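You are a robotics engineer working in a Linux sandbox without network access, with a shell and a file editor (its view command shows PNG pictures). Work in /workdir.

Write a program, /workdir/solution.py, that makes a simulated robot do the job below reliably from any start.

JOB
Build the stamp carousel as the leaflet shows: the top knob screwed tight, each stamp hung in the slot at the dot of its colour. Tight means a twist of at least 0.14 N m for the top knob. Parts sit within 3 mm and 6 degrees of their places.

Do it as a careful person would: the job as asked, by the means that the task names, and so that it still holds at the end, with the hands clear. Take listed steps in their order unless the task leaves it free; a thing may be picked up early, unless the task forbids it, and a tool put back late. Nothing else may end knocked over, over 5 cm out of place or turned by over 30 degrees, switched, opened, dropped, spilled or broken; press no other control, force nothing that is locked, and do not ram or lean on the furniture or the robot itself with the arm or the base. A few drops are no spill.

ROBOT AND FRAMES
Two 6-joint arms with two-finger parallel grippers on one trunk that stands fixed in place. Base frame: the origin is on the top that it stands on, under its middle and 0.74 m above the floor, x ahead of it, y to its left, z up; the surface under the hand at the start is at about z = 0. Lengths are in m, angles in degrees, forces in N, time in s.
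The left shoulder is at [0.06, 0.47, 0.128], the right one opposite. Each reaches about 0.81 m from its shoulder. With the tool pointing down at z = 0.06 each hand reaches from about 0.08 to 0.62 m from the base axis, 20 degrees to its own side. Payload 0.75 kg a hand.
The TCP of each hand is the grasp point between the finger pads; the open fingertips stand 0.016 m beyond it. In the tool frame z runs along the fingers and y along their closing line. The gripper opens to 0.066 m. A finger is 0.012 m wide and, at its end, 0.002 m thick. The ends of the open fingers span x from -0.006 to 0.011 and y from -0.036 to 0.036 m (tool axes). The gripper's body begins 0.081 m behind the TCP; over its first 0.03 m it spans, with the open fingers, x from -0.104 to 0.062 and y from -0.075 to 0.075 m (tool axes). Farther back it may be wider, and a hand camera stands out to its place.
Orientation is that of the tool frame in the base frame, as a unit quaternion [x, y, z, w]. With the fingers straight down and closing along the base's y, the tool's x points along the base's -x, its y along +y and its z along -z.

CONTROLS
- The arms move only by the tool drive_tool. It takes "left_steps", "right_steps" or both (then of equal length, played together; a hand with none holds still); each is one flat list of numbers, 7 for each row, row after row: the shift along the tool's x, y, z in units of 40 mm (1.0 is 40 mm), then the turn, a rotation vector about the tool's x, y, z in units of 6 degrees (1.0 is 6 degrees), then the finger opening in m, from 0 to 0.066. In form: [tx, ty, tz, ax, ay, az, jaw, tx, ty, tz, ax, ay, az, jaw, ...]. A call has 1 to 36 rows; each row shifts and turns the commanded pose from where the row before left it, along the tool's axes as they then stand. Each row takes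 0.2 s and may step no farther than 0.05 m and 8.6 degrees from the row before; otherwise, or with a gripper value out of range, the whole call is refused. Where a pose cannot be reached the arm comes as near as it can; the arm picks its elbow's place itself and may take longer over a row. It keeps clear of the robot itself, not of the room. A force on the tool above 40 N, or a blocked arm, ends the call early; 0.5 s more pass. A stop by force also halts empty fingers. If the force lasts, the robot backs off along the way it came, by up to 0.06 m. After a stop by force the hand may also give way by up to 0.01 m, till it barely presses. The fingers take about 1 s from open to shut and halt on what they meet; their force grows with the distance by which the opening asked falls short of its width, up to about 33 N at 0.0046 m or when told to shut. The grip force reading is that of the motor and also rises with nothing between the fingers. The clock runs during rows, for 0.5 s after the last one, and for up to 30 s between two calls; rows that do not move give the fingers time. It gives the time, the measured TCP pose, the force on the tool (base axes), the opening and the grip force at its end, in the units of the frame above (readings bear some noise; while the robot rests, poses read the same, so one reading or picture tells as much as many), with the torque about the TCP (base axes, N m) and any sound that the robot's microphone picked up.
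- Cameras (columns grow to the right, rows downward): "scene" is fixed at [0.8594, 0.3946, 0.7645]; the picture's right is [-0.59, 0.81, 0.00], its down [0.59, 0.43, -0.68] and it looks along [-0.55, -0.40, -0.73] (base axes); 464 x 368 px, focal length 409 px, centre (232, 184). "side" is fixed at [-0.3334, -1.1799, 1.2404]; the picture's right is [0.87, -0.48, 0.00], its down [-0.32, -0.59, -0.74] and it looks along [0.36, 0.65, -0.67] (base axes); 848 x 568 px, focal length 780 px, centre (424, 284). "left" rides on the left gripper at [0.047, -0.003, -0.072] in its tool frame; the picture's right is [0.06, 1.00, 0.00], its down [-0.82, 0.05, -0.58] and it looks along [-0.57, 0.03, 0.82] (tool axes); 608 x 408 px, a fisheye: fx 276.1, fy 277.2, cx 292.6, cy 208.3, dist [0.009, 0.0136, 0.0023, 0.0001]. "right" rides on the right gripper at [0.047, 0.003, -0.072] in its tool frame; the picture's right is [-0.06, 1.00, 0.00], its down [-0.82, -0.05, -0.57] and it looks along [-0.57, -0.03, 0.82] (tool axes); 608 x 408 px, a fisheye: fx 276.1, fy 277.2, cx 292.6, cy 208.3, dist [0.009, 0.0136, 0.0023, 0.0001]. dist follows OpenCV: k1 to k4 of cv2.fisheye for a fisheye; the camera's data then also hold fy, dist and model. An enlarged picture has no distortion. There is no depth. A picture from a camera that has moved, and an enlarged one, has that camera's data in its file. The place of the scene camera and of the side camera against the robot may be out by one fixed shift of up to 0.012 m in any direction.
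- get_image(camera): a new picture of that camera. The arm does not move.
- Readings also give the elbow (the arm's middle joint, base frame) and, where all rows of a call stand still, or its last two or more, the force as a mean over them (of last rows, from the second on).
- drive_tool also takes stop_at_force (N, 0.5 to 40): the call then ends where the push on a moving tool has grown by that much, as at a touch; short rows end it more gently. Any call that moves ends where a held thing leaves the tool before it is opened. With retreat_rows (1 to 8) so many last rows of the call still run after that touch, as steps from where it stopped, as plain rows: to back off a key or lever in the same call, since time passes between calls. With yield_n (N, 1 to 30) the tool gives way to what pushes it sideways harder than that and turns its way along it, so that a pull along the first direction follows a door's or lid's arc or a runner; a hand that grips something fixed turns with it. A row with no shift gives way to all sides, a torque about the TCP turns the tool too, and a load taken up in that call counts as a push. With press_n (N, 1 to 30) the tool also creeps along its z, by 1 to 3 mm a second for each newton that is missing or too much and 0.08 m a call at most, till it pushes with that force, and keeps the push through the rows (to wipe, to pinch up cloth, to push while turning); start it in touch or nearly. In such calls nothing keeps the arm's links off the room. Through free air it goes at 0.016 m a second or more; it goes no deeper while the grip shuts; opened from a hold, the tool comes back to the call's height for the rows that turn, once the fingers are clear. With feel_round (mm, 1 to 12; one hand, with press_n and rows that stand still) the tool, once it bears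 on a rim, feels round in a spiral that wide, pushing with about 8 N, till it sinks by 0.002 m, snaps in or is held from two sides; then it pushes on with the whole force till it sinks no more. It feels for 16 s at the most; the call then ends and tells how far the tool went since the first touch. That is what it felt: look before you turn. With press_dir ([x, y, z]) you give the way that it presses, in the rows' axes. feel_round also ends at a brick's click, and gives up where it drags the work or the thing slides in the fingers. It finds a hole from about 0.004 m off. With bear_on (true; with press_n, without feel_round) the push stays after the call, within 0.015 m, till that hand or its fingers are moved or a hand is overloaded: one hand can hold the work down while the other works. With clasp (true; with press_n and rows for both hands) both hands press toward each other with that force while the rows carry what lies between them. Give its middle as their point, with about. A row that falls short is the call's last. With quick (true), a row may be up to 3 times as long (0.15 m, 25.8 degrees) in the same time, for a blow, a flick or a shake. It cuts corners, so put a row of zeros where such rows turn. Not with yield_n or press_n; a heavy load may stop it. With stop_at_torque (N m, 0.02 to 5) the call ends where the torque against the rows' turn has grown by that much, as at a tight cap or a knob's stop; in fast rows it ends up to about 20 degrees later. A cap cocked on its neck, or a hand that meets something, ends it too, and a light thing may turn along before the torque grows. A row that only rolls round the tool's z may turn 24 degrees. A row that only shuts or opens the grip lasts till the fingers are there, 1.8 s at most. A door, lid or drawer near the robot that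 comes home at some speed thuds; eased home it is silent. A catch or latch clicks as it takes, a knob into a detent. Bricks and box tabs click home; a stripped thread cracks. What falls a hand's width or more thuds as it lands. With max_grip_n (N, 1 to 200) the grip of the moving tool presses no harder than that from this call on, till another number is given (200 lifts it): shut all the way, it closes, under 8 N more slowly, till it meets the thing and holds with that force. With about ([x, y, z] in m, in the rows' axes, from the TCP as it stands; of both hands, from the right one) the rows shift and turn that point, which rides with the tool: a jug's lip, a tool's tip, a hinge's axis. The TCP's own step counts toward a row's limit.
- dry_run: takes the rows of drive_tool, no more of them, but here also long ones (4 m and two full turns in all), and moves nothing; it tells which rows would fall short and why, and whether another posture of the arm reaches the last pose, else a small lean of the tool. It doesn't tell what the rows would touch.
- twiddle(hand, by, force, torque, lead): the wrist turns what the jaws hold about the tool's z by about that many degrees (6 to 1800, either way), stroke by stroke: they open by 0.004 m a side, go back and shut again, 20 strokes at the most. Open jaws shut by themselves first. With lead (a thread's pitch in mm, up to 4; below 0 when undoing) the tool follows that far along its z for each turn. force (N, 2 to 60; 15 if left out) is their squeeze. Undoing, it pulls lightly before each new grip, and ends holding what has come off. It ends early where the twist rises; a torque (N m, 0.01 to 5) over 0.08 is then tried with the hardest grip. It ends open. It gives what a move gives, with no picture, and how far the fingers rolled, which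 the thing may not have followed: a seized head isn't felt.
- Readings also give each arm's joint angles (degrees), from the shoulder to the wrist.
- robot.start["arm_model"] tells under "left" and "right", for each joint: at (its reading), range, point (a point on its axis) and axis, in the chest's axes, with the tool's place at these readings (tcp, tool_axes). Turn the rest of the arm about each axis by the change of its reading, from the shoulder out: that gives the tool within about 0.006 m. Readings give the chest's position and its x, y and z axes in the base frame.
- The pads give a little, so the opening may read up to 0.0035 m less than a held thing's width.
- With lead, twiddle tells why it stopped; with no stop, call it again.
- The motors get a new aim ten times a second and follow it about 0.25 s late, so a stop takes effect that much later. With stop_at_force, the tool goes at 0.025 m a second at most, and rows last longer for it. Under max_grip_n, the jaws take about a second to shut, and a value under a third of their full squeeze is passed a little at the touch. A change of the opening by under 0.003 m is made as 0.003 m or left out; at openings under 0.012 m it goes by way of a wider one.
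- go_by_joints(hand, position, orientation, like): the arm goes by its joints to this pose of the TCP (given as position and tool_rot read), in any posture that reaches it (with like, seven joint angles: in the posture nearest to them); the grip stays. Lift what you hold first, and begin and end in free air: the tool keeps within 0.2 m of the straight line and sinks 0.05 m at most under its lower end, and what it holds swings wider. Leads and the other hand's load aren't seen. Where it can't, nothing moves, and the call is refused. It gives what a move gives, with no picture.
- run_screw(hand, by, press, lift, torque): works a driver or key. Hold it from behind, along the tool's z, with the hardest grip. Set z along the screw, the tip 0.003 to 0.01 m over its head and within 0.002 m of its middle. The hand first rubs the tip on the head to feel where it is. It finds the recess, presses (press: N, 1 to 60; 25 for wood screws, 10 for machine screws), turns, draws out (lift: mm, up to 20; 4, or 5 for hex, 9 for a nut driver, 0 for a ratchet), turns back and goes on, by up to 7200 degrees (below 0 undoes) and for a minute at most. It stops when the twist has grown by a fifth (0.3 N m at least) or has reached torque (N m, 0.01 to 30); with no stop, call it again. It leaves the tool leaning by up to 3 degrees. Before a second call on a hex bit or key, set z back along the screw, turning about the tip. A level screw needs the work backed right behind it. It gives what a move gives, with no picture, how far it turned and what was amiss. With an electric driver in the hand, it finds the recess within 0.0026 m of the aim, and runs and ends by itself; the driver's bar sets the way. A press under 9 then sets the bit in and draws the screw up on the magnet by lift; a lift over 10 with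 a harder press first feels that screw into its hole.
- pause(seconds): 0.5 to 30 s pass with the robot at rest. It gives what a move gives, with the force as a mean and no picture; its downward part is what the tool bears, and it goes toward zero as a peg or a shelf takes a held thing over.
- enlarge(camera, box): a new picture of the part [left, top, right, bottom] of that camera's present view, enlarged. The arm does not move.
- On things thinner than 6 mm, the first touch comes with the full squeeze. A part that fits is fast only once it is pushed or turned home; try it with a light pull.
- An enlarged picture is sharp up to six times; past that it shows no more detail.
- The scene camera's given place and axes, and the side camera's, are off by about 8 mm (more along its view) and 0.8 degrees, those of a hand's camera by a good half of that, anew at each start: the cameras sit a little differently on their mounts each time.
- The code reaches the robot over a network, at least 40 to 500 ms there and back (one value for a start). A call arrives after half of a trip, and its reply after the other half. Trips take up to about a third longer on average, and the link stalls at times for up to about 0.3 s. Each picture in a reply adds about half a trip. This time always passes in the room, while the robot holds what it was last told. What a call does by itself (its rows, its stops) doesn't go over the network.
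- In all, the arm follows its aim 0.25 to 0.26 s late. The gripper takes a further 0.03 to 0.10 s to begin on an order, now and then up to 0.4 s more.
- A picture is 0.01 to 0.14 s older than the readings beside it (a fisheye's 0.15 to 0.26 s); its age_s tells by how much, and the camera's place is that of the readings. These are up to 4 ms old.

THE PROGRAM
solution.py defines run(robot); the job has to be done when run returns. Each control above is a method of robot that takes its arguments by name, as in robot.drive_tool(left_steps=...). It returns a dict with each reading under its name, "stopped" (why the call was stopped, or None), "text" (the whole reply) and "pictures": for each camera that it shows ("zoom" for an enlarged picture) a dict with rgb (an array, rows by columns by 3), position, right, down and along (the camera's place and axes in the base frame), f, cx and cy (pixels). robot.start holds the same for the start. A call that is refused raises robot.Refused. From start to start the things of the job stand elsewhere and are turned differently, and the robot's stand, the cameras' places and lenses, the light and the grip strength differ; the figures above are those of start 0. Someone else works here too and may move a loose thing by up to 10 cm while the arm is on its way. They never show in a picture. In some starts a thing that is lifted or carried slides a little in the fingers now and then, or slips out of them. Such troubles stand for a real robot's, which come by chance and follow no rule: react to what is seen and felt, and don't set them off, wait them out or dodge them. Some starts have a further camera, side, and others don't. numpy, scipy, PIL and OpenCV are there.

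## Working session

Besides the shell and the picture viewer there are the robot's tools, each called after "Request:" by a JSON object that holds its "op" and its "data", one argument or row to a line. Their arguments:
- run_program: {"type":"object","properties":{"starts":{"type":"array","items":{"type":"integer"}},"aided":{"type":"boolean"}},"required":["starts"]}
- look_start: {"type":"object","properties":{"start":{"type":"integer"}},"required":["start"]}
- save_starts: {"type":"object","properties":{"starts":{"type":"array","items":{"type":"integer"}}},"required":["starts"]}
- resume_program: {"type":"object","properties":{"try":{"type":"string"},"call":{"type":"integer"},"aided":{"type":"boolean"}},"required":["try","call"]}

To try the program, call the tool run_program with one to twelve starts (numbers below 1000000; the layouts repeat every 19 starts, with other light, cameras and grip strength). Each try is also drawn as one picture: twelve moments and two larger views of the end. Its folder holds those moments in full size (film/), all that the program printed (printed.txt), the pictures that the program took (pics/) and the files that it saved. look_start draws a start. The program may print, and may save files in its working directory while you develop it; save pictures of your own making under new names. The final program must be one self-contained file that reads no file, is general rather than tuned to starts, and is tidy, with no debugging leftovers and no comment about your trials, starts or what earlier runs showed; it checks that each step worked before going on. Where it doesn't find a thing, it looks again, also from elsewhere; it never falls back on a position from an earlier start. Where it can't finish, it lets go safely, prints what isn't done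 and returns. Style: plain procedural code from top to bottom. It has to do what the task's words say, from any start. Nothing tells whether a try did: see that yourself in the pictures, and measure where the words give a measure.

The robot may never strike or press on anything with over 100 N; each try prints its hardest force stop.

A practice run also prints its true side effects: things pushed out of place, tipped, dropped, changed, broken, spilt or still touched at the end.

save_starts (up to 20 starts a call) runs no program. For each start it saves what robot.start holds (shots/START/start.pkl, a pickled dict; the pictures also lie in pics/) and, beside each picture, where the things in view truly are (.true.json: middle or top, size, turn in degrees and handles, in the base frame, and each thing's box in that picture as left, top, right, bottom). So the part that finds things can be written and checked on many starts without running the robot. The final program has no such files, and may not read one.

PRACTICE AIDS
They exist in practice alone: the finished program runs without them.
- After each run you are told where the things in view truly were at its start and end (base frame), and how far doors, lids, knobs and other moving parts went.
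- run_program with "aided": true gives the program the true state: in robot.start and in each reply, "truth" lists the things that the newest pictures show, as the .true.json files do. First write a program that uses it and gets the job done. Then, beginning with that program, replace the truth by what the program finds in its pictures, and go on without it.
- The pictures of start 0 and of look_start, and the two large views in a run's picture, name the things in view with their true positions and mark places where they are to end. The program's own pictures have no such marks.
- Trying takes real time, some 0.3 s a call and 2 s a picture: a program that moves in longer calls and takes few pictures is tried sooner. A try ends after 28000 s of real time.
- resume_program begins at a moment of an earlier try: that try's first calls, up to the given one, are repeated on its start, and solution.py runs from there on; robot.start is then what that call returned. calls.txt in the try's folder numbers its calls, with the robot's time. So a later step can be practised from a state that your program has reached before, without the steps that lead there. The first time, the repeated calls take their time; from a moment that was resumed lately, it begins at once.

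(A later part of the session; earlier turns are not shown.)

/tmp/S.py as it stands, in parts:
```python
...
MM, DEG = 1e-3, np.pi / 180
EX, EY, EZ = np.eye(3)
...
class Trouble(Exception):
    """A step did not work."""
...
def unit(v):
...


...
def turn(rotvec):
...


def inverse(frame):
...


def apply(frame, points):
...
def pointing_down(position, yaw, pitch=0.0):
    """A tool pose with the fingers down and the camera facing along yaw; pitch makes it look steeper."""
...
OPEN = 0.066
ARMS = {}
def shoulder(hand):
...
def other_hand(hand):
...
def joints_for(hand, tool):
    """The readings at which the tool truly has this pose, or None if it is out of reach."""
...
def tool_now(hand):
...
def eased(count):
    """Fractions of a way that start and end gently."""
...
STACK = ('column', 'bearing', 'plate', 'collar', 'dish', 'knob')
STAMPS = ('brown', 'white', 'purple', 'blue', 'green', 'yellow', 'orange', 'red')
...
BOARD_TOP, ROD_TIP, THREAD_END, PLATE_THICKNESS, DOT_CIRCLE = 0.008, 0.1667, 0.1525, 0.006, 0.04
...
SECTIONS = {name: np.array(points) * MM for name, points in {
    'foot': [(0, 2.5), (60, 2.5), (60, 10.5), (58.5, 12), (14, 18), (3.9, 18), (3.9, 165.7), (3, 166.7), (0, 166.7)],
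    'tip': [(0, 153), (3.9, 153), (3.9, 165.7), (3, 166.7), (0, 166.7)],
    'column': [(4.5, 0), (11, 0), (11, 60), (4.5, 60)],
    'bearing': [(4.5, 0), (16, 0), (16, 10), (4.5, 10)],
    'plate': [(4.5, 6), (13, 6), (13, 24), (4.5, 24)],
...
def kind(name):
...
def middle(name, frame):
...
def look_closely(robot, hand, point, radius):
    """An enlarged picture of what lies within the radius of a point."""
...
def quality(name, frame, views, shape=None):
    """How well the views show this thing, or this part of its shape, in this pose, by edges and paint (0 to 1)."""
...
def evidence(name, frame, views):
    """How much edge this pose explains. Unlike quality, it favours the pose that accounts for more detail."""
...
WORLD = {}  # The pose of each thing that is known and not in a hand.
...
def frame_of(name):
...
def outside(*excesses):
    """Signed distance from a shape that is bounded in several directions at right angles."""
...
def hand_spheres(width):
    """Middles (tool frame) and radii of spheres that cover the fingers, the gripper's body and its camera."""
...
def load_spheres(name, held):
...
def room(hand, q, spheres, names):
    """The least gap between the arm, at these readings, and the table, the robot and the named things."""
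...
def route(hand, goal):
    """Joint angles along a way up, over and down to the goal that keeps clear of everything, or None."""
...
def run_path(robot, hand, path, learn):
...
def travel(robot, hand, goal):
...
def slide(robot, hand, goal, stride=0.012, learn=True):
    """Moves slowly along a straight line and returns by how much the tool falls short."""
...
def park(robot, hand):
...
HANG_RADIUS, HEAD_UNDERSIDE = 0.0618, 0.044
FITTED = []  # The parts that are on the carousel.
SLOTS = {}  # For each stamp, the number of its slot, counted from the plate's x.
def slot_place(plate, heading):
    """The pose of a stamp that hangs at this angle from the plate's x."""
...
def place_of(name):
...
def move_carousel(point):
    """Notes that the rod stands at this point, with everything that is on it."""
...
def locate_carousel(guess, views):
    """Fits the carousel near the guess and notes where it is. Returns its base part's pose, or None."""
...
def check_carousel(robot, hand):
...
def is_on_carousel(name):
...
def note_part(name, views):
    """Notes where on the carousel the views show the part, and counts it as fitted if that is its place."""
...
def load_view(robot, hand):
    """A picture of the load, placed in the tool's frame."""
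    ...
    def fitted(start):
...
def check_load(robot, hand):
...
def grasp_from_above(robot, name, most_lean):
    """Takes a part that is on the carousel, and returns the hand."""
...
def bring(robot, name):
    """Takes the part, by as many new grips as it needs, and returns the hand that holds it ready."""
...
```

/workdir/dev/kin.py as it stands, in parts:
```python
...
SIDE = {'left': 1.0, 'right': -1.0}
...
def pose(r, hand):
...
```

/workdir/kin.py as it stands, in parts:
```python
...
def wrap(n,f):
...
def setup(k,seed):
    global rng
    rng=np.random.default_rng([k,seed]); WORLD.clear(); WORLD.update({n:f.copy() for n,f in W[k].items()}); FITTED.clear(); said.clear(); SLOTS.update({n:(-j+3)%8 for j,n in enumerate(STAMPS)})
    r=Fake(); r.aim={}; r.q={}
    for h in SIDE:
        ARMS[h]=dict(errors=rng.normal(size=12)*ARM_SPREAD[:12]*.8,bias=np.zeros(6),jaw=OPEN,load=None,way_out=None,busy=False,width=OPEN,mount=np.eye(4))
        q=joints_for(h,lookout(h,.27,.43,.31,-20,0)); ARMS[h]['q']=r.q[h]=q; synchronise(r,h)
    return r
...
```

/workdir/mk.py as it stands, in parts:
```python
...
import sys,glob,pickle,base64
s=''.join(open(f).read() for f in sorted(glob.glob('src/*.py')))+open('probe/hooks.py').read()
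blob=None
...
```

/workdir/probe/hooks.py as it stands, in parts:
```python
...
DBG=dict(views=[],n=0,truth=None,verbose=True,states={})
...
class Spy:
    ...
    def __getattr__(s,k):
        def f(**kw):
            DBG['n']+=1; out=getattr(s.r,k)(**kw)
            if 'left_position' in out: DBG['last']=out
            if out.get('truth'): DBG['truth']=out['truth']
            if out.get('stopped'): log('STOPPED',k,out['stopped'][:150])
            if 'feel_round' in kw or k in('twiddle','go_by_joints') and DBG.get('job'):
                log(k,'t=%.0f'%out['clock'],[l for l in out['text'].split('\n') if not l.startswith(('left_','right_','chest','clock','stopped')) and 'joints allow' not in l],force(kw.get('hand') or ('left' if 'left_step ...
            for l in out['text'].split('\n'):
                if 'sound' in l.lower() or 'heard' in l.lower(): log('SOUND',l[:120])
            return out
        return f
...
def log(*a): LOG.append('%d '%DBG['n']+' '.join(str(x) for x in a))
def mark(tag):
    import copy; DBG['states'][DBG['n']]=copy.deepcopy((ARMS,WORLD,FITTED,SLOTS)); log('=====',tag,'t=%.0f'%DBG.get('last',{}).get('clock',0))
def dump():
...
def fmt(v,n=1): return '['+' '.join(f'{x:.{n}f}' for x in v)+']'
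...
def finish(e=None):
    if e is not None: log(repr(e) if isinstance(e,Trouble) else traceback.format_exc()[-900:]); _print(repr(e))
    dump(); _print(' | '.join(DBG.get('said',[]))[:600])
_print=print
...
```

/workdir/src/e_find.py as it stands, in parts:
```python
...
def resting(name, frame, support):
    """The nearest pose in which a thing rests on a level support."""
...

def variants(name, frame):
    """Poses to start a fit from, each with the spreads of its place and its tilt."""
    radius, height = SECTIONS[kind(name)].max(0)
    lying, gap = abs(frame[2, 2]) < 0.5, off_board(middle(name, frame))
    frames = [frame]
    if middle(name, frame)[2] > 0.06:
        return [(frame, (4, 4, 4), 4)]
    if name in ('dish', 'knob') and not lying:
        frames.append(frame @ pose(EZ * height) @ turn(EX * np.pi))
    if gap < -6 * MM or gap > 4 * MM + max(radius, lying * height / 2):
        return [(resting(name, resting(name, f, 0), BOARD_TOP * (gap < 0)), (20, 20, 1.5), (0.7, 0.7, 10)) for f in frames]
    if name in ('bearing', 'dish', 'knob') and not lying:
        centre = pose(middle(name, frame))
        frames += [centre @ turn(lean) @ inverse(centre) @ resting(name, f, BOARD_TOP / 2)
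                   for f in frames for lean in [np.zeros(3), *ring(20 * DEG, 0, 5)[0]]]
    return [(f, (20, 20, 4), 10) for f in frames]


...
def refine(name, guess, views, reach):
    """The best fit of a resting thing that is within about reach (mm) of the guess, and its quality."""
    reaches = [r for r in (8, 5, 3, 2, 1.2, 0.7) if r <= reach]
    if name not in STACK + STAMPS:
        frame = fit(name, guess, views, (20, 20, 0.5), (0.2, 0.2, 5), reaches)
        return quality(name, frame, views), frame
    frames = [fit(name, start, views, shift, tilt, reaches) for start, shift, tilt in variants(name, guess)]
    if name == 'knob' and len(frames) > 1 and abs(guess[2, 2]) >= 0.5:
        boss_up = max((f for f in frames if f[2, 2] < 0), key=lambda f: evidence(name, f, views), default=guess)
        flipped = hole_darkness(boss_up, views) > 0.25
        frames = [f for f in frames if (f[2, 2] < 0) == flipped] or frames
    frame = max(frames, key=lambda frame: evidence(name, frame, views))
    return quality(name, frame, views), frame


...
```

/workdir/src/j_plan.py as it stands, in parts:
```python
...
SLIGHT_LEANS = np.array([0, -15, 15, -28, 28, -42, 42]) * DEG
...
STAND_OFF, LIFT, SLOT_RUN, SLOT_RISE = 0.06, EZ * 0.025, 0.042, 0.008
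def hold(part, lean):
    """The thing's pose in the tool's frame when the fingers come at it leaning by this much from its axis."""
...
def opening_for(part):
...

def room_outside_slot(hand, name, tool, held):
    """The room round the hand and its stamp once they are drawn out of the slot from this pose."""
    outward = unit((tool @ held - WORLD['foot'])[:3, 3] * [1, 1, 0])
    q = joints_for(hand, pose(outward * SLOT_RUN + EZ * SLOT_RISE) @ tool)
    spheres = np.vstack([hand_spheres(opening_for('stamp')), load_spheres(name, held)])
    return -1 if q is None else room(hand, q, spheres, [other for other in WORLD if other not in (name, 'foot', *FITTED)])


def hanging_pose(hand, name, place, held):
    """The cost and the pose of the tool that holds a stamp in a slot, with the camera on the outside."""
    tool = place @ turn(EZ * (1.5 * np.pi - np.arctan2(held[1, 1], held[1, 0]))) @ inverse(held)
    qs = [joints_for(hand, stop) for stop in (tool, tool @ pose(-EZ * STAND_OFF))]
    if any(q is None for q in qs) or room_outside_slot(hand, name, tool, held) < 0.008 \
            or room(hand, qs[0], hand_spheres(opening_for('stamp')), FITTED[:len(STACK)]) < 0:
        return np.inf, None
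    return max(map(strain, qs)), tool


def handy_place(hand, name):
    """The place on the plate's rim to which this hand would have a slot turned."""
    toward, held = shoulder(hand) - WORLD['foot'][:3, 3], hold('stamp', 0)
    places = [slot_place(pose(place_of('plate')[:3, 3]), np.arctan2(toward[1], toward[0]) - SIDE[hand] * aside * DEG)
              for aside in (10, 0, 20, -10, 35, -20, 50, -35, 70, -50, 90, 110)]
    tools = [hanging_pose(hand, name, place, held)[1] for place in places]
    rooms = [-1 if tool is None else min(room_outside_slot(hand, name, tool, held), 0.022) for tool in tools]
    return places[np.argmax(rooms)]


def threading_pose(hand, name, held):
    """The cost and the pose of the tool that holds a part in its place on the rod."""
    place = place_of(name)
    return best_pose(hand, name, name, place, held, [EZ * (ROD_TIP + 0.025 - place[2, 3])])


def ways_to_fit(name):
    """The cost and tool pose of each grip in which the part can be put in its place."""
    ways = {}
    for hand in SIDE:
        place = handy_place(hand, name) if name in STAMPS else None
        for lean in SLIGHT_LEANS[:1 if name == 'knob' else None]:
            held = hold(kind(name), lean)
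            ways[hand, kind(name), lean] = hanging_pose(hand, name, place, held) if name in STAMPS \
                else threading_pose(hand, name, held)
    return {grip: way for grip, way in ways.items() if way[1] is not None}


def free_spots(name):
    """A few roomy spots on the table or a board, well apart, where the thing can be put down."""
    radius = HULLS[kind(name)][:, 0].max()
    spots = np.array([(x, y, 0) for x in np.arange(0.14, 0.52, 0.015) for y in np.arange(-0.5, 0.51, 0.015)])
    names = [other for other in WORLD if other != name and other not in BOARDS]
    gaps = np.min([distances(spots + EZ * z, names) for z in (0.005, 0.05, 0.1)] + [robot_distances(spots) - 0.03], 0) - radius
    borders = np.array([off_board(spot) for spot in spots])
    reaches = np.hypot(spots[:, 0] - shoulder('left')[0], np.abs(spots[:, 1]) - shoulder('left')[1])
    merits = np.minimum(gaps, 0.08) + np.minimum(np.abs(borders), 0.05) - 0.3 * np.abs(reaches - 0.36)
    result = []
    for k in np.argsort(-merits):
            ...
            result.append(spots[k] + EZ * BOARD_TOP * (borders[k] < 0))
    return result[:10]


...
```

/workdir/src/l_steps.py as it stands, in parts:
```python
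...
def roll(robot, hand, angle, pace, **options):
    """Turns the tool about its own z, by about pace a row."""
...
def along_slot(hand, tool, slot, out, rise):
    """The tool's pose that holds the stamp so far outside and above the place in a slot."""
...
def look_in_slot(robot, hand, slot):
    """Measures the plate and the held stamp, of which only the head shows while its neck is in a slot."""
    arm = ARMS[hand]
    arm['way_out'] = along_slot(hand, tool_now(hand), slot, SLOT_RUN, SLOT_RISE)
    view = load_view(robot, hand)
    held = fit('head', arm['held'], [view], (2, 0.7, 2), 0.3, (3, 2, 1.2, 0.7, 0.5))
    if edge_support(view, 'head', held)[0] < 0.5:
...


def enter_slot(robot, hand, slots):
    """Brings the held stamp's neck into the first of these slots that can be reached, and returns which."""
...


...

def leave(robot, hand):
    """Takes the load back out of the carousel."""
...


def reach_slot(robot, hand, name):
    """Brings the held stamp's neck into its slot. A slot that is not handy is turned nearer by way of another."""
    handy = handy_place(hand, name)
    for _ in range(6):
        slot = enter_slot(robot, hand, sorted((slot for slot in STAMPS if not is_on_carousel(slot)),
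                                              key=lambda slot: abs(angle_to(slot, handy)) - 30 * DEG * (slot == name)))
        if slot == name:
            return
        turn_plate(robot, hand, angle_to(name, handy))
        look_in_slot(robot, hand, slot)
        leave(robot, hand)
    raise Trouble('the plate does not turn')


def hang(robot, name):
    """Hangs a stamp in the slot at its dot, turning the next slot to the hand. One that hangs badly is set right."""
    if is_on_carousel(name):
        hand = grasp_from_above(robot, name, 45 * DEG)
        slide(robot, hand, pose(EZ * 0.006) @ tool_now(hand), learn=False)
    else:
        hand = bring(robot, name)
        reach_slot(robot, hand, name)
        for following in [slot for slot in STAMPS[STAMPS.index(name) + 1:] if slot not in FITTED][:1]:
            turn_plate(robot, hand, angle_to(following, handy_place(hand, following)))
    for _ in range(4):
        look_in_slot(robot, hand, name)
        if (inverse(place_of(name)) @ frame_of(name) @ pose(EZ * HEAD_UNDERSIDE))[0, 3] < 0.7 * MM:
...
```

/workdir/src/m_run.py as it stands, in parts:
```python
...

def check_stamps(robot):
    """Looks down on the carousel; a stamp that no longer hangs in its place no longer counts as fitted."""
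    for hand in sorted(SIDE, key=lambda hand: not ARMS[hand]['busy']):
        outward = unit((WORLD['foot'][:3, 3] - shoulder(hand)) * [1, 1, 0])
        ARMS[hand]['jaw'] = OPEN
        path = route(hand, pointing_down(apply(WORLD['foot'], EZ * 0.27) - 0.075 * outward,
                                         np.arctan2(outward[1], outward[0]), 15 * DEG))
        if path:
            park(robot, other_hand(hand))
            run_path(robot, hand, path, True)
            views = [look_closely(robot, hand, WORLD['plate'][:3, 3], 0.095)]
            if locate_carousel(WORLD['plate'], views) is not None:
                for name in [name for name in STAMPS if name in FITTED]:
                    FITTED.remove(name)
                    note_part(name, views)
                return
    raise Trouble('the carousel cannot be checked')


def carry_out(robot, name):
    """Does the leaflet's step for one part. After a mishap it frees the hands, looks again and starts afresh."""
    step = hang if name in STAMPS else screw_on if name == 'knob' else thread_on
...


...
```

```bash
cd /workdir && cat > /tmp/e.py <<'E'
from dev.ed import *
cut('j_plan.py','def room_outside_slot','def threading_pose','''def hanging_pose(hand, name, place, held):
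    """The cost and the pose of the tool that holds a stamp in a slot, with the camera on the outside."""
    tool = place @ turn(EZ * (1.5 * np.pi - np.arctan2(held[1, 1], held[1, 0]))) @ inverse(held)
    outer = pose(place[:3, 0] * SLOT_RUN + EZ * SLOT_RISE) @ tool
    qs = [joints_for(hand, stop) for stop in (tool, outer, tool @ pose(-EZ * STAND_OFF))]
    spheres = hand_spheres(opening_for('stamp'))
    if any(q is None for q in qs) or room(hand, qs[0], spheres, FITTED[:len(STACK)]) < 0:
        return np.inf, None
    gap = room(hand, qs[1], np.vstack([spheres, load_spheres(name, held)]),
               [other for other in WORLD if other not in (name, 'foot', *FITTED)])
    return (max(map(strain, qs)) + 2 * max(0, 1 - gap / 0.022) ** 2, tool) if gap > 0.008 else (np.inf, None)


def rim_costs(hand, name, held, count):
    """The cost of hanging the stamp at so many places round the plate, counted from its x, and the cost of doing
    so with a slot that is now at each place, if the plate may be turned first."""
    headings = np.arange(count) * 2 * np.pi / count
    costs = np.array([hanging_pose(hand, name, slot_place(WORLD['plate'], heading), held)[0] for heading in headings])
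    apart = np.pi - np.abs(np.abs(headings[:, None] - headings) - np.pi)
    return costs, (costs + 0.3 * (apart > 0) + 0.2 * apart).min(1)


def empty_slots(name):
    return [slot for slot in STAMPS if slot == name or not is_on_carousel(slot)]


def best_turn(rim, slot, wanted):
    """The cost and the angle of the turn, made with a stamp in one slot, that leaves the wanted slot best placed."""
    costs, prospects = (np.roll(values, -SLOTS[name] * len(values) // 8) for values, name in zip(rim, (slot, wanted)))
    options = [(prospects[0] + 0.3 * costs[0], 0.0)]
    for way in (1, -1):
        for step in range(way, way * (len(costs) // 4 + 1), way):
            if np.isinf(costs[step] + costs[step - way]):
                break
            prospect = prospects[[step - 1, step, step + 1]].mean()
            options.append((prospect + 0.3 * costs[step] + 0.002 * abs(step), step * 2 * np.pi / len(costs)))
    return min(options)


''')
cut('j_plan.py','def ways_to_fit','def free_spots','''def ways_to_fit(name):
    """The cost of each grip in which the part can be put in its place."""
    ways = {}
    for hand in SIDE:
        for lean in SLIGHT_LEANS[:1 if name == 'knob' else None]:
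            held = hold(kind(name), lean)
            if name in STAMPS:
                costs, prospects = rim_costs(hand, name, held, 16)
                open_to_it = any(np.isfinite(costs[2 * SLOTS[slot]]) for slot in empty_slots(name))
                cost = prospects[2 * SLOTS[name]] + 2 * abs(lean) if open_to_it else np.inf
            else:
                cost = threading_pose(hand, name, held)[0]
            if np.isfinite(cost):
                ways[hand, kind(name), lean] = cost, None
    return ways


''')
cut('l_steps.py','def enter_slot','def leave','''def enter_slot(robot, hand, slot):
    """Brings the held stamp's neck into a slot."""
    arm = ARMS[hand]
    tool = hanging_pose(hand, arm['load'], place_of(slot), arm['held'])[1]
    if tool is None:
        raise Trouble('the %s stamp cannot be hung in this grip' % arm['load'])
    travel(robot, hand, along_slot(hand, tool, slot, SLOT_RUN, SLOT_RISE))
    check_load(robot, hand)
    check_carousel(robot, hand)
    outer, near, inner = (along_slot(hand, tool, slot, out, SLOT_RISE) for out in (SLOT_RUN, 0.028, 0.004))
    if np.linalg.norm((outer - tool_now(hand))[:3, 3]) > 0.02:
        raise Trouble('the carousel has moved')
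    arm['way_out'] = outer
    slide(robot, hand, near, 0.007)
    slide(robot, hand, inner, 0.007, learn=False)


def turn_plate(robot, hand, angle):
    """Turns the plate by the neck of the held stamp."""
    if angle != 0:
        spins = [WORLD['foot'] @ turn(EZ * angle * f) @ inverse(WORLD['foot']) for f in eased(4 + int(abs(angle) / (3 * DEG)))]
        path = [joints_for(hand, spin @ tool_now(hand)) for spin in spins]
        if any(q is None for q in path):
            raise Trouble('the %s hand cannot turn the plate' % hand)
        run_path(robot, hand, path, False)
        WORLD['plate'], ARMS[hand]['way_out'] = spins[-1] @ WORLD['plate'], spins[-1] @ ARMS[hand]['way_out']
        move_carousel(WORLD['foot'][:3, 3])


''')
sub('l_steps.py','''    arm['way_out'] = along_slot(hand, tool_now(hand), slot, SLOT_RUN, SLOT_RISE)
    view = load_view(robot, hand)
''','''    view = load_view(robot, hand)
''')
cut('l_steps.py','def reach_slot','    for _ in range(4):\n        look_in_slot','''def reach_slot(robot, hand, name):
    """Brings the held stamp's neck into its slot. A slot that is not handy is turned nearer by way of another."""
    for _ in range(6):
        rim = costs, prospects = rim_costs(hand, name, ARMS[hand]['held'], 72)
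        (cost, angle), slot = min((best_turn(rim, slot, name), slot) for slot in empty_slots(name))
        if costs[9 * SLOTS[name]] <= prospects[9 * SLOTS[name]] + 0.3 or slot == name or angle == 0:
            break
        enter_slot(robot, hand, slot)
        turn_plate(robot, hand, angle)
        look_in_slot(robot, hand, slot)
        leave(robot, hand)
    enter_slot(robot, hand, name)


def hang(robot, name):
    """Hangs a stamp in the slot at its dot, turning the next slot to the hand. One that hangs badly is set right."""
    if is_on_carousel(name):
        hand = grasp_from_above(robot, name, 45 * DEG)
        ARMS[hand]['way_out'] = along_slot(hand, tool_now(hand), name, SLOT_RUN, SLOT_RISE)
        slide(robot, hand, pose(EZ * 0.006) @ tool_now(hand), learn=False)
    else:
        hand = bring(robot, name)
        reach_slot(robot, hand, name)
        for following in [slot for slot in empty_slots(name) if slot != name][:1]:
            turn_plate(robot, hand, best_turn(rim_costs(hand, name, ARMS[hand]['held'], 72), name, following)[1])
''')
sub('e_find.py','''    frame = max(frames, key=lambda frame: evidence(name, frame, views))
    return quality(name, frame, views), frame
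''','''    frame = max(frames, key=lambda frame: evidence(name, frame, views))
    return quality(name, frame, views), settled(name, frame)
''')
sub('e_find.py','def variants(','''def settled(name, frame):
    """The pose made level if it leans too little to be propped on a board's edge, and kept out of the table."""
    radius, height = SECTIONS[kind(name)].max(0)
    centre, upright = middle(name, frame), abs(frame[2, 2]) >= 0.5
    if upright and centre[2] < 0.06 and np.linalg.norm(frame[:2, 2]) < 0.6 * BOARD_TOP / (2 * radius):
        frame = resting(name, frame, centre[2] - height / 2)
    r, z = SECTIONS[kind(name)].T
    lowest = (frame[2, 3] + z * frame[2, 2] - r * np.linalg.norm(frame[:2, 2])).min()
    return pose(EZ * max(0, -lowest)) @ frame


def variants(''')
E
PYTHONPATH=. python /tmp/e.py; sed -i "s/^wrap('enter_slot'.*/wrap('enter_slot',lambda r,robot,h,slot: V and said.append('@%.0f'%(np.arctan2(*place_of(slot)[1::-1,0])\/DEG)))\nwrap('turn_plate',lambda r,robot,h,a: V and said.append('%+.0f'%(a\/DEG)))/; s/WORLD.update({n:f.copy() for n,f in W\[k\].items()})/WORLD.update({n:settled(n,f) if n in STACK+STAMPS else f.copy() for n,f in W[k].items()})/" kin.py; (python kin.py 1,10 1,2 v > /tmp/k0.txt 2>&1 &) ; python kin.py 9,16,2 1 v; sleep 100; cat /tmp/k0.txt
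```

```text
9 1 t=612 calls=259 cpu=32 [23.55 -3.92] column:l-28 bearing:l-15 plate:l-15 collar:l-15 dish:r0 knob:r0 brown:r0 @-66 +0 white:r0 @-111 +40 purple:r0 @-116 +45 blue:r0 @-116 +45 green:r0 @-116 +45 yellow:r0 @-116 +45 orange:r0 @-116 +45 red:r0 @-116 !The carousel is built.
16 1 t=1104 calls=421 cpu=81 [21.94 -2.49] column:l-28 bearing:l-15 plate:l-15 collar:l-15 dish:r0 knob:r0 brown:r0 !goal [310.  15. 127.] q[  63.   47.   36.    0.   97. -142.] {} start [49. 22. 84.  0. 73.  3.] !there is no free way for the right hand brown:r0 !goal [311.  15. 126.] q[  63.   46.   38.    0.   96. -142.] {} start [ 75.  -3. 120.   0.  62.  -0.] !there is no free way for the right hand white:r0 @-21 -25 purple:r0 @-91 -35 blue:r0 @-36 +35 @-136 +0 green:r0 @-1 -50 !goal [157.  52. 127.] q[ 79.  41.  47.   0.  92. 129.] {} start [ 60.  18.  85.  -0.  77. -70.] !there is no free way for the right hand green:r0 !goal [157.  52. 127.] q[ 79.  41.  47.   0.  92. 129.] {} start [ 55.   9. 103.   0.  67.   4.] !there is no free way for the right hand yellow:r-70>U47,-34 yellow:r0 @-6 -90 @-6 +5 orange:r0 @-46 +20 red:r0 @-71 +0 brown:r0 @-116 +65 green:r0 !goal [156.  53. 129.] q[ 80.  42.  45.  -0.  93. 130.] {} start
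2 1 t=629 calls=262 cpu=33 [23.23 -4.  ] column:l-42 bearing:l-15 plate:l-15 collar:l-15 dish:r0 knob:r0 brown:r0 @-70 +0 white:r0 @-115 +45 purple:r0 @-115 +45 blue:r0 @-115 +45 green:r0 @-115 +45 yellow:r0 @-115 +45 orange:r0 @-115 +45 red:r0 @-115 !The carousel is built.
1 1 t=796 calls=323 cpu=72 [22.41 -2.07] column:l-28 bearing:l-15 plate:l-15 collar:l-55>U50,29 collar:l-15 dish:r0 knob:r0 brown:r0 !goal [310.  32. 127.] q[  64.   51.   30.   -0.  101. -148.] {} start [55. 15. 96. -0. 71. -2.] !there is no free way for the right hand brown:r0 @31 -50 white:r0 @-64 +45 purple:r0 @-64 +45 blue:r0 @-64 +45 green:r0 @-64 +0 yellow:r125>L43,-40 yellow:r55>U29,-34 yellow:r0 @-109 +40 orange:r0 @-114 +45 red:r0 @-114 !The carousel is built.
1 2 t=1226 calls=466 cpu=101 [22.59 -1.94] column:l-28 bearing:l-15 plate:l-15 collar:l-55>U50,29 collar:l-15 dish:r0 knob:r0 brown:r0 @-133 +15 white:r0 @-73 +40 @-123 +5 purple:r0 @-28 +30 @-133 +15 blue:r0 !goal [197.  77. 127.] q[ 75.  50.  33.   3.  99. 148.] {} start [ 43. -22. 138.   3.  64.  -4.] !there is no free way for the right hand blue:r0 !goal [197.  76. 125.] q[ 75.  49.  34.   3.  98. 148.] {} start [ -8. -13. 132.   3.  61.  -3.] !there is no free way for the right hand green:r0 @17 -25 !goal [165.  61. 127.] q[ 78.  41.  48.   2.  92. 131.] {} start [  58.   33.   62.    4.   86. -114.] !there is no free way for the right hand green:r0 @127 +5 yellow:r125>L43,-40 yellow:r55>U29,-34 yellow:r0 @-3 -90 @-3 -90 orange:r0 @-138 +0 red:r0 @-3 -50 !goal [165.  61. 126.] q[ 78.  41.  49.   3.  91. 131.] {} start [ 58.  17.  88.   3.  75. -69.] !there is no free way for the right hand red:r0 !goal [166.  61. 126.] q[ 78
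10 1 t=733 calls=296 cpu=58 [19.86  0.03] column:l-28 bearing:l0 plate:l0 collar:l0 dish:r0 knob:r-138>L42,-45 knob:r42>U30,-42 knob:r0 brown:r0 @-77 -50 !goal [298.  14. 127.] q[  64.   39.   50.   -1.   88. -123.] {} start [79.  9. 97. -1. 71. 27.] !there is no free way for the right hand brown:r0 @8 -40 white:r0 @-77 +0 purple:r0 @-122 +45 blue:r0 @-122 +45 green:r0 @-122 +55 yellow:r0 @-112 +45 orange:r0 @-112 +45 red:r0 @-112 !The carousel is built.
```

```bash
cd /workdir && cat > /tmp/e.py <<'E'
from dev.ed import *
cut('j_plan.py','def hanging_pose','def rim_costs','''def hanging_pose(hand, name, place, held):
    """The cost and the pose of the tool that holds a stamp in a slot on the arm's side, with the camera outside."""
    facing = place[:3, 0] @ unit((shoulder(hand) - WORLD['foot'][:3, 3]) * [1, 1, 0])
    if facing < -0.1:
        return np.inf, None
    tool = place @ turn(EZ * (1.5 * np.pi - np.arctan2(held[1, 1], held[1, 0]))) @ inverse(held)
    outer = pose(place[:3, 0] * SLOT_RUN + EZ * SLOT_RISE) @ tool
    qs = [joints_for(hand, stop) for stop in (tool, outer, tool @ pose(-EZ * STAND_OFF))]
    spheres = hand_spheres(opening_for('stamp'))
    if any(q is None for q in qs) or room(hand, qs[0], spheres, FITTED[:len(STACK)]) < 0:
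        return np.inf, None
    gap = room(hand, qs[1], np.vstack([spheres, load_spheres(name, held)]),
               [other for other in WORLD if other not in (name, 'foot', *FITTED)])
    cost = max(map(strain, qs)) + 2 * max(0, 1 - gap / 0.022) ** 2 + (1 - facing) ** 2
    return (cost, tool) if gap > 0.008 else (np.inf, None)


''')
sub('l_steps.py','''        (cost, angle), slot = min((best_turn(rim, slot, name), slot) for slot in empty_slots(name))
''','''        slot = min(empty_slots(name), key=lambda slot: 0.3 * costs[9 * SLOTS[slot]] + best_turn(rim, slot, name)[0])
        angle = best_turn(rim, slot, name)[1]
''')
sub('j_plan.py','0.3 * (apart > 0) + 0.2 * apart','0.3 * (apart > 0) + 0.5 * apart')
sub('l_steps.py','prospects[9 * SLOTS[name]] + 0.3 or','prospects[9 * SLOTS[name]] or')
E
PYTHONPATH=. python /tmp/e.py; (python kin.py 1 1,2,3 v > /tmp/k0.txt 2>&1 &) ; python kin.py 16,10 1,2 v | sed 's/column.*knob:r0//'; sleep 20; cat /tmp/k0.txt| sed 's/column.*knob:r0//'
```

```text
16 1 t=681 calls=281 cpu=53 [21.94 -2.49]  brown:r0 @-111 -30 @-96 -35 @-41 -5 white:r0 @-91 +5 purple:r0 @-131 +45 blue:r0 @-131 +45 green:r0 @-131 +50 yellow:r-70>U47,-34 yellow:r0 @-126 +45 orange:r0 @-126 +45 red:r0 @-126 !The carousel is built.
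16 2 t=650 calls=269 cpu=35 [22.08 -2.51]  brown:r0 @-126 +40 @-131 +45 white:r0 @-131 +45 purple:r0 @-131 +45 blue:r0 @-131 +45 green:r0 @-131 +50 yellow:r-70>U47,-34 yellow:r0 @-126 +45 orange:r0 @-126 +45 red:r0 @-126 !The carousel is built.
10 1 t=1318 calls=464 cpu=74 [19.86  0.03]  brown:l-28 @58 +70 white:l-28 @83 +45 purple:r0 @-97 +20 @-122 +45 !the purple stamp cannot be hung in this grip purple:r0 !the purple stamp cannot be hung in this grip blue:r0 !the blue stamp cannot be hung in this grip blue:r0 !the blue stamp cannot be hung in this grip green:l-15 @58 -25 yellow:r0 @-57 -70 @-82 -45 orange:r0 @-37 +10 !the orange stamp cannot be hung in this grip orange:r0 !the orange stamp cannot be hung in this grip red:r0 !the red stamp cannot be hung in this grip red:r0 !the red stamp cannot be hung in this grip purple:r0 @-27 -90 @-72 +0 blue:r0 @-117 +90 !no hand reaches the place of the orange !no hand reaches the place of the orange !no hand reaches the place of the red !no hand reaches the place of the red !no hand reaches the place of the orange !no hand reaches the 
10 2 t=729 calls=300 cpu=51 [19.9   0.15]  brown:r0 @-114 -15 @-84 -40 @-79 -50 @-84 +5 white:r0 @-124 +45 purple:r0 @-124 +45 blue:r0 @-124 +45 green:r0 @-124 +50 yellow:r0 @-119 +45 orange:r0 @-119 +45 red:r0 @-119 !Stopped: the carousel cannot be checked !The carousel is built.
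1 1 t=1351 calls=509 cpu=103 [22.41 -2.07]  brown:r0 @-59 -10 @-114 -25 @-49 -20 @-114 -25 @-49 -25 white:r0 @-119 +5 purple:r0 @-24 -5 !the purple stamp cannot be hung in this grip purple:r0 !the purple stamp cannot be hung in this grip blue:r0 !the blue stamp cannot be hung in this grip blue:r0 !the blue stamp cannot be hung in this grip green:r0 @-29 -90 @-29 -90 @-74 -65 yellow:r-90>L39,-31 yellow:r55>U30,-50 yellow:r0 @-94 +50 @-134 -5 orange:r0 @-49 +15 !the orange stamp cannot be hung in this grip orange:r0 !the orange stamp cannot be hung in this grip red:r0 !the red stamp cannot be hung in this grip red:r0 !the red stamp cannot be hung in this grip purple:r0 @-34 -90 @-79 +0 blue:r0 @-124 +90 orange:r15 @-169 +90 red:r0 @-124 !The carousel is built.
1 2 t=1280 calls=478 cpu=76 [22.59 -1.94]  brown:r0 @-133 +15 white:r0 @-73 +30 @-133 +15 purple:r0 !the purple stamp cannot be hung in this grip purple:r0 !the purple stamp cannot be hung in this grip blue:r0 !the blue stamp cannot be hung in this grip blue:r0 !the blue stamp cannot be hung in this grip green:r0 @-28 -90 @-28 -90 @-73 -70 yellow:r-90>L24,-16 yellow:r55>U30,-50 yellow:r0 @-98 +55 @-133 -5 orange:r0 @-48 +15 !the orange stamp cannot be hung in this grip orange:r0 !the orange stamp cannot be hung in this grip red:r0 !the red stamp cannot be hung in this grip red:r0 !the red stamp cannot be hung in this grip purple:r0 @-33 -90 @-78 +0 blue:r0 @-123 +90 orange:r15 @-168 +85 red:r0 @-128 !The carousel is built.
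10 2 t=999 calls=374 cpu=97 [19.9   0.15]  brown:r0 !goal [292.  37. 128.] q[  65.   50.   29.    2.  101. -136.] {} start [53. 28. 75.  2. 77.  3.] !there is no free way for the right hand brown:r0 !goal [294.  38. 125.] q[  65.   50.   31.    2.   99. -136.] {} start [ 74.  -1. 119.   2.  62.   4.] !there is no free way for the right hand white:r0 @-24 -10 purple:r0 @-79 -30 blue:r0 @-19 +30 !goal [143. -82. 127.] q[77. 10. 97.  2. 73. 21.] {} start [  64.   44.   41.    2.   95. -127.] !there is no free way for the right hand blue:r0 @-124 -5 green:r0 !the green stamp cannot be hung in this grip green:r0 !the green stamp cannot be hung in this grip yellow:r0 @6 -90 @6 -90 @-39 +50 orange:r0 @-34 +10 red:r0 @-69 +0 !Stopped: the carousel cannot be checked !Not fitted: brown, green
```

```bash
cd /workdir && cat > /tmp/e.py <<'E'
from dev.ed import *
cut('j_plan.py','def rim_costs','def threading_pose','''def turn_costs(hand, name, held, count):
    """For so many places round the plate, the cost of entering a slot at one of them and turning it to another."""
    costs = np.array([hanging_pose(hand, name, slot_place(WORLD['plate'], 2 * np.pi * k / count), held)[0]
                      for k in range(count)])
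    table = np.full((count, count), np.inf)
    for start in range(count):
        for step in range(-count // 4, count // 4 + 1):
            passed = costs[np.linspace(start, start + step, abs(step) + 1).round().astype(int) % count]
            table[start, (start + step) % count] = (passed[0] + passed.max() + passed[-1] + abs(step) / count) / 3
    return table


def next_turn(hand, name, held, count=72, inside=False):
    """The cost, the slot and the angle of the next turn of the plate, which is made with the held stamp's neck.

    Turns by other empty slots bring the stamp's own slot to the hand; a turn by its own brings the next one."""
    waiting = [name] + [other for other in STAMPS if other != name and not is_on_carousel(other)]
    table = turn_costs(hand, name, held, count)
    tables = [np.roll(table, -SLOTS[slot] * count // 8, (0, 1)) for slot in waiting]
    further = np.zeros(count)
    for own in (1, 0)[len(waiting) == 1:]:
        options = [tables[own] + np.minimum(further, 4)]
        for _ in range(0 if inside and own == 0 else 6):
            further = np.min(options, axis=(0, 2))
            options[1:] = [other + 0.4 + further for other in tables[own + 1:]]
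    first = np.array(options)[:, 0]
    slot, step = np.unravel_index(first.argmin(), first.shape)
    return first.min(), waiting[slot], ((step / count + 0.5) % 1 - 0.5) * 2 * np.pi


''')
sub('j_plan.py','''                costs, prospects = rim_costs(hand, name, held, 16)
                open_to_it = any(np.isfinite(costs[2 * SLOTS[slot]]) for slot in empty_slots(name))
                cost = prospects[2 * SLOTS[name]] + 2 * abs(lean) if open_to_it else np.inf
''','''                cost = 0.3 * next_turn(hand, name, held, 32)[0] + abs(lean)
''')
cut('l_steps.py','    for _ in range(6):\n        rim =','def hang','''    for _ in range(7):
        _, slot, angle = next_turn(hand, name, ARMS[hand]['held'])
        enter_slot(robot, hand, slot)
        turn_plate(robot, hand, angle)
        if slot == name:
            return
        look_in_slot(robot, hand, slot)
        leave(robot, hand)
    raise Trouble('the plate does not turn')


''')
cut('l_steps.py','        for following in','    for _ in range(4):\n        look_in_slot','')
sub('j_plan.py',', count=72, inside=False',', count=72')
sub('j_plan.py','range(0 if inside and own == 0 else 6)','range(6)')
sub('l_steps.py','Hangs a stamp in the slot at its dot, turning the next slot to the hand. One','Hangs a stamp in the slot at its dot. One')
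cut('m_run.py','def check_stamps','def carry_out','''def check_stamps(robot):
    """Looks down on the carousel; a stamp that no longer hangs in its place no longer counts as fitted."""
    for hand in sorted(SIDE, key=lambda hand: not ARMS[hand]['busy']):
        park(robot, other_hand(hand))
        ARMS[hand]['jaw'] = OPEN
        outward = unit((WORLD['foot'][:3, 3] - shoulder(hand)) * [1, 1, 0])
        for aside in (0, 0.025, 0.05):
            path = route(hand, pointing_down(apply(WORLD['foot'], np.array([aside, 0, 0.27])) - 0.075 * outward,
                                             np.arctan2(outward[1], outward[0]), 15 * DEG))
            if path:
                run_path(robot, hand, path, True)
                views = [look_closely(robot, hand, WORLD['plate'][:3, 3], 0.095)]
                if locate_carousel(WORLD['plate'], views) is not None:
                    for name in [name for name in STAMPS if name in FITTED]:
                        FITTED.remove(name)
                        note_part(name, views)
                    return
    raise Trouble('the carousel cannot be checked')


''')
E
PYTHONPATH=. python /tmp/e.py; pkill -f kin.py; (python kin.py 1 1,2,3 v > /tmp/k0.txt 2>&1 &) ; python kin.py 16,10 1,2 v | sed 's/column.*knob:r0//' | cut -c1-500; sleep 20; cat /tmp/k0.txt| sed 's/column.*knob:r0//' | cut -c1-500
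```

```text
16 1 t=680 calls=281 cpu=44 [21.94 -2.49]  brown:r0 @-111 -20 @-86 -50 @-46 +0 white:r0 @-91 +5 purple:r0 @-131 +45 blue:r0 @-131 +45 green:r0 @-131 +45 yellow:r-70>U47,-34 yellow:r0 @-131 +45 orange:r0 @-131 +45 red:r0 @-131 +0 !The carousel is built.
16 2 t=649 calls=269 cpu=30 [22.08 -2.51]  brown:r0 @-126 +35 @-136 +45 white:r0 @-136 +50 purple:r0 @-131 +40 blue:r0 @-136 +50 green:r0 @-131 +45 yellow:r-70>U47,-34 yellow:r0 @-131 +45 orange:r0 @-131 +45 red:r0 @-131 +0 !The carousel is built.
10 1 t=696 calls=287 cpu=56 [19.86  0.03]  brown:r0 @-77 -50 @-82 -45 @-82 -45 @-82 +0 white:r0 @-127 +45 purple:r0 @-127 +45 blue:r0 @-127 +45 green:r0 @-127 +45 yellow:r0 @-127 +50 orange:r0 @-122 +40 red:r0 @-127 +0 !The carousel is built.
10 2 t=723 calls=297 cpu=56 [19.9   0.15]  brown:r0 @-114 -10 @-79 -45 @-79 -45 @-79 +0 white:r0 @-124 +45 purple:r0 @-124 +45 blue:r0 @-124 +45 green:r0 @-124 +45 yellow:r0 @-124 +45 orange:r0 @-124 +45 red:r0 @-124 +0 !Stopped: the carousel cannot be checked !The carousel is built.
1 1 t=741 calls=310 cpu=69 [22.41 -2.07]  brown:r0 @-59 -10 @-24 -50 @-29 -40 white:r15 @-114 -10 purple:r15 @-169 +45 blue:r15 @-169 +45 green:r15 @-169 +85 yellow:r125>L43,-40 yellow:r55>U29,-34 yellow:r0 @-129 +40 orange:r0 @-134 +45 red:r0 @-134 +0 !The carousel is built.
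1 2 t=693 calls=289 cpu=68 [22.59 -1.94]  brown:r0 @-133 +15 white:r15 @-163 +40 purple:r15 @-168 +45 blue:r15 @-168 +45 green:r15 @-168 +85 yellow:r125>L43,-40 yellow:r55>U29,-34 yellow:r0 @-128 +40 orange:r0 @-133 +45 red:r0 @-133 +0 !The carousel is built.
1 3 t=702 calls=293 cpu=54 [22.54 -1.82]  brown:r0 @-142 +25 @-72 +0 white:r15 @-117 -5 purple:r15 @-167 +45 blue:r15 @-167 +45 green:r15 @-167 +80 yellow:r125>L43,-40 yellow:r55>U29,-34 yellow:r0 @-132 +45 orange:r0 @-132 +45 red:r0 @-132 +0 !Stopped: the carousel cannot be checked !The carousel is built.
```

```bash
cd /workdir && cat > /tmp/e.py <<'E'
from dev.ed import *
sub('m_run.py','''        for aside in (0, 0.025, 0.05):
            path = route(hand, pointing_down(apply(WORLD['foot'], np.array([aside, 0, 0.27])) - 0.075 * outward,
                                             np.arctan2(outward[1], outward[0]), 15 * DEG))
''','''        for back, height, pitch in ((0.075, 0.27, 15), (0.1, 0.25, 8), (0.13, 0.24, 0)):
            path = route(hand, pointing_down(apply(WORLD['foot'], EZ * height) - back * outward,
                                             np.arctan2(outward[1], outward[0]), pitch * DEG))
''')
s=open('probe/hooks.py').read()
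s=s.replace("""log('=====',tag,'t=%.0f'%DBG.get('last',{}).get('clock',0))""","""log('=====',tag,'t=%.0f'%DBG.get('last',{}).get('clock',0),'cpu=%.0f wall=%.0f'%(time.process_time(),time.time()-T0))""")
s=s.replace("LOG=[]\n","LOG=[]; T0=time.time(); SEEN=set()\n")
s=s.replace("""                if 'sound' in l.lower() or 'heard' in l.lower(): log('SOUND',l[:120])
""","""                head=''.join(c for c in l[:24] if c.isalpha())[:14]
                if any(w in l.lower() for w in ('sound','heard','thud','crack','click','microphone')): log('SOUND',l[:120])
                elif head not in SEEN and not l.startswith(('left_','right_','chest','clock')): SEEN.add(head); log('TEXT',l[:120])
""")
s=s.replace("    dump(); _print(","    mark('end'); dump(); _print(")
s+="""wrap('next_turn',lambda out,pre,h,name,held,*a: a or log(' turn',name,out[1],'@%.0f'%(np.arctan2(*place_of(out[1])[1::-1,0])/DEG),'%+.0f'%(out[2]/DEG)))
wrap('look_in_slot',lambda out,pre,robot,h,slot: log('  in slot',fmt((inverse(place_of(slot))@frame_of(ARMS[h]['load'])@pose(EZ*HEAD_UNDERSIDE))[:3,3]/MM-[0,0,44]),'slip',fmt((ARMS[h]['held']-pre)[:3,3]/MM)),lambda robot,h,slot: ARMS[h]['held'])
"""
open('probe/hooks.py','w').write(s)
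E
PYTHONPATH=. python /tmp/e.py; (python kin.py 1 3 > /tmp/k0.txt 2>&1 &) ; python kin.py 10 2; sleep 10; cat /tmp/k0.txt; python mk.py p4
```

```text
10 2 t=725 calls=298 cpu=55 [19.9   0.15] knob:r-138>L42,-48 knob:r42>U30,-42 !The carousel is built.
```

```bash
cd /workdir && sleep 5; cat /tmp/k0.txt
```

```text
1 3 t=704 calls=294 cpu=66 [22.54 -1.82] collar:l-55>U50,29 yellow:r125>L43,-40 yellow:r55>U29,-34 !The carousel is built.
```

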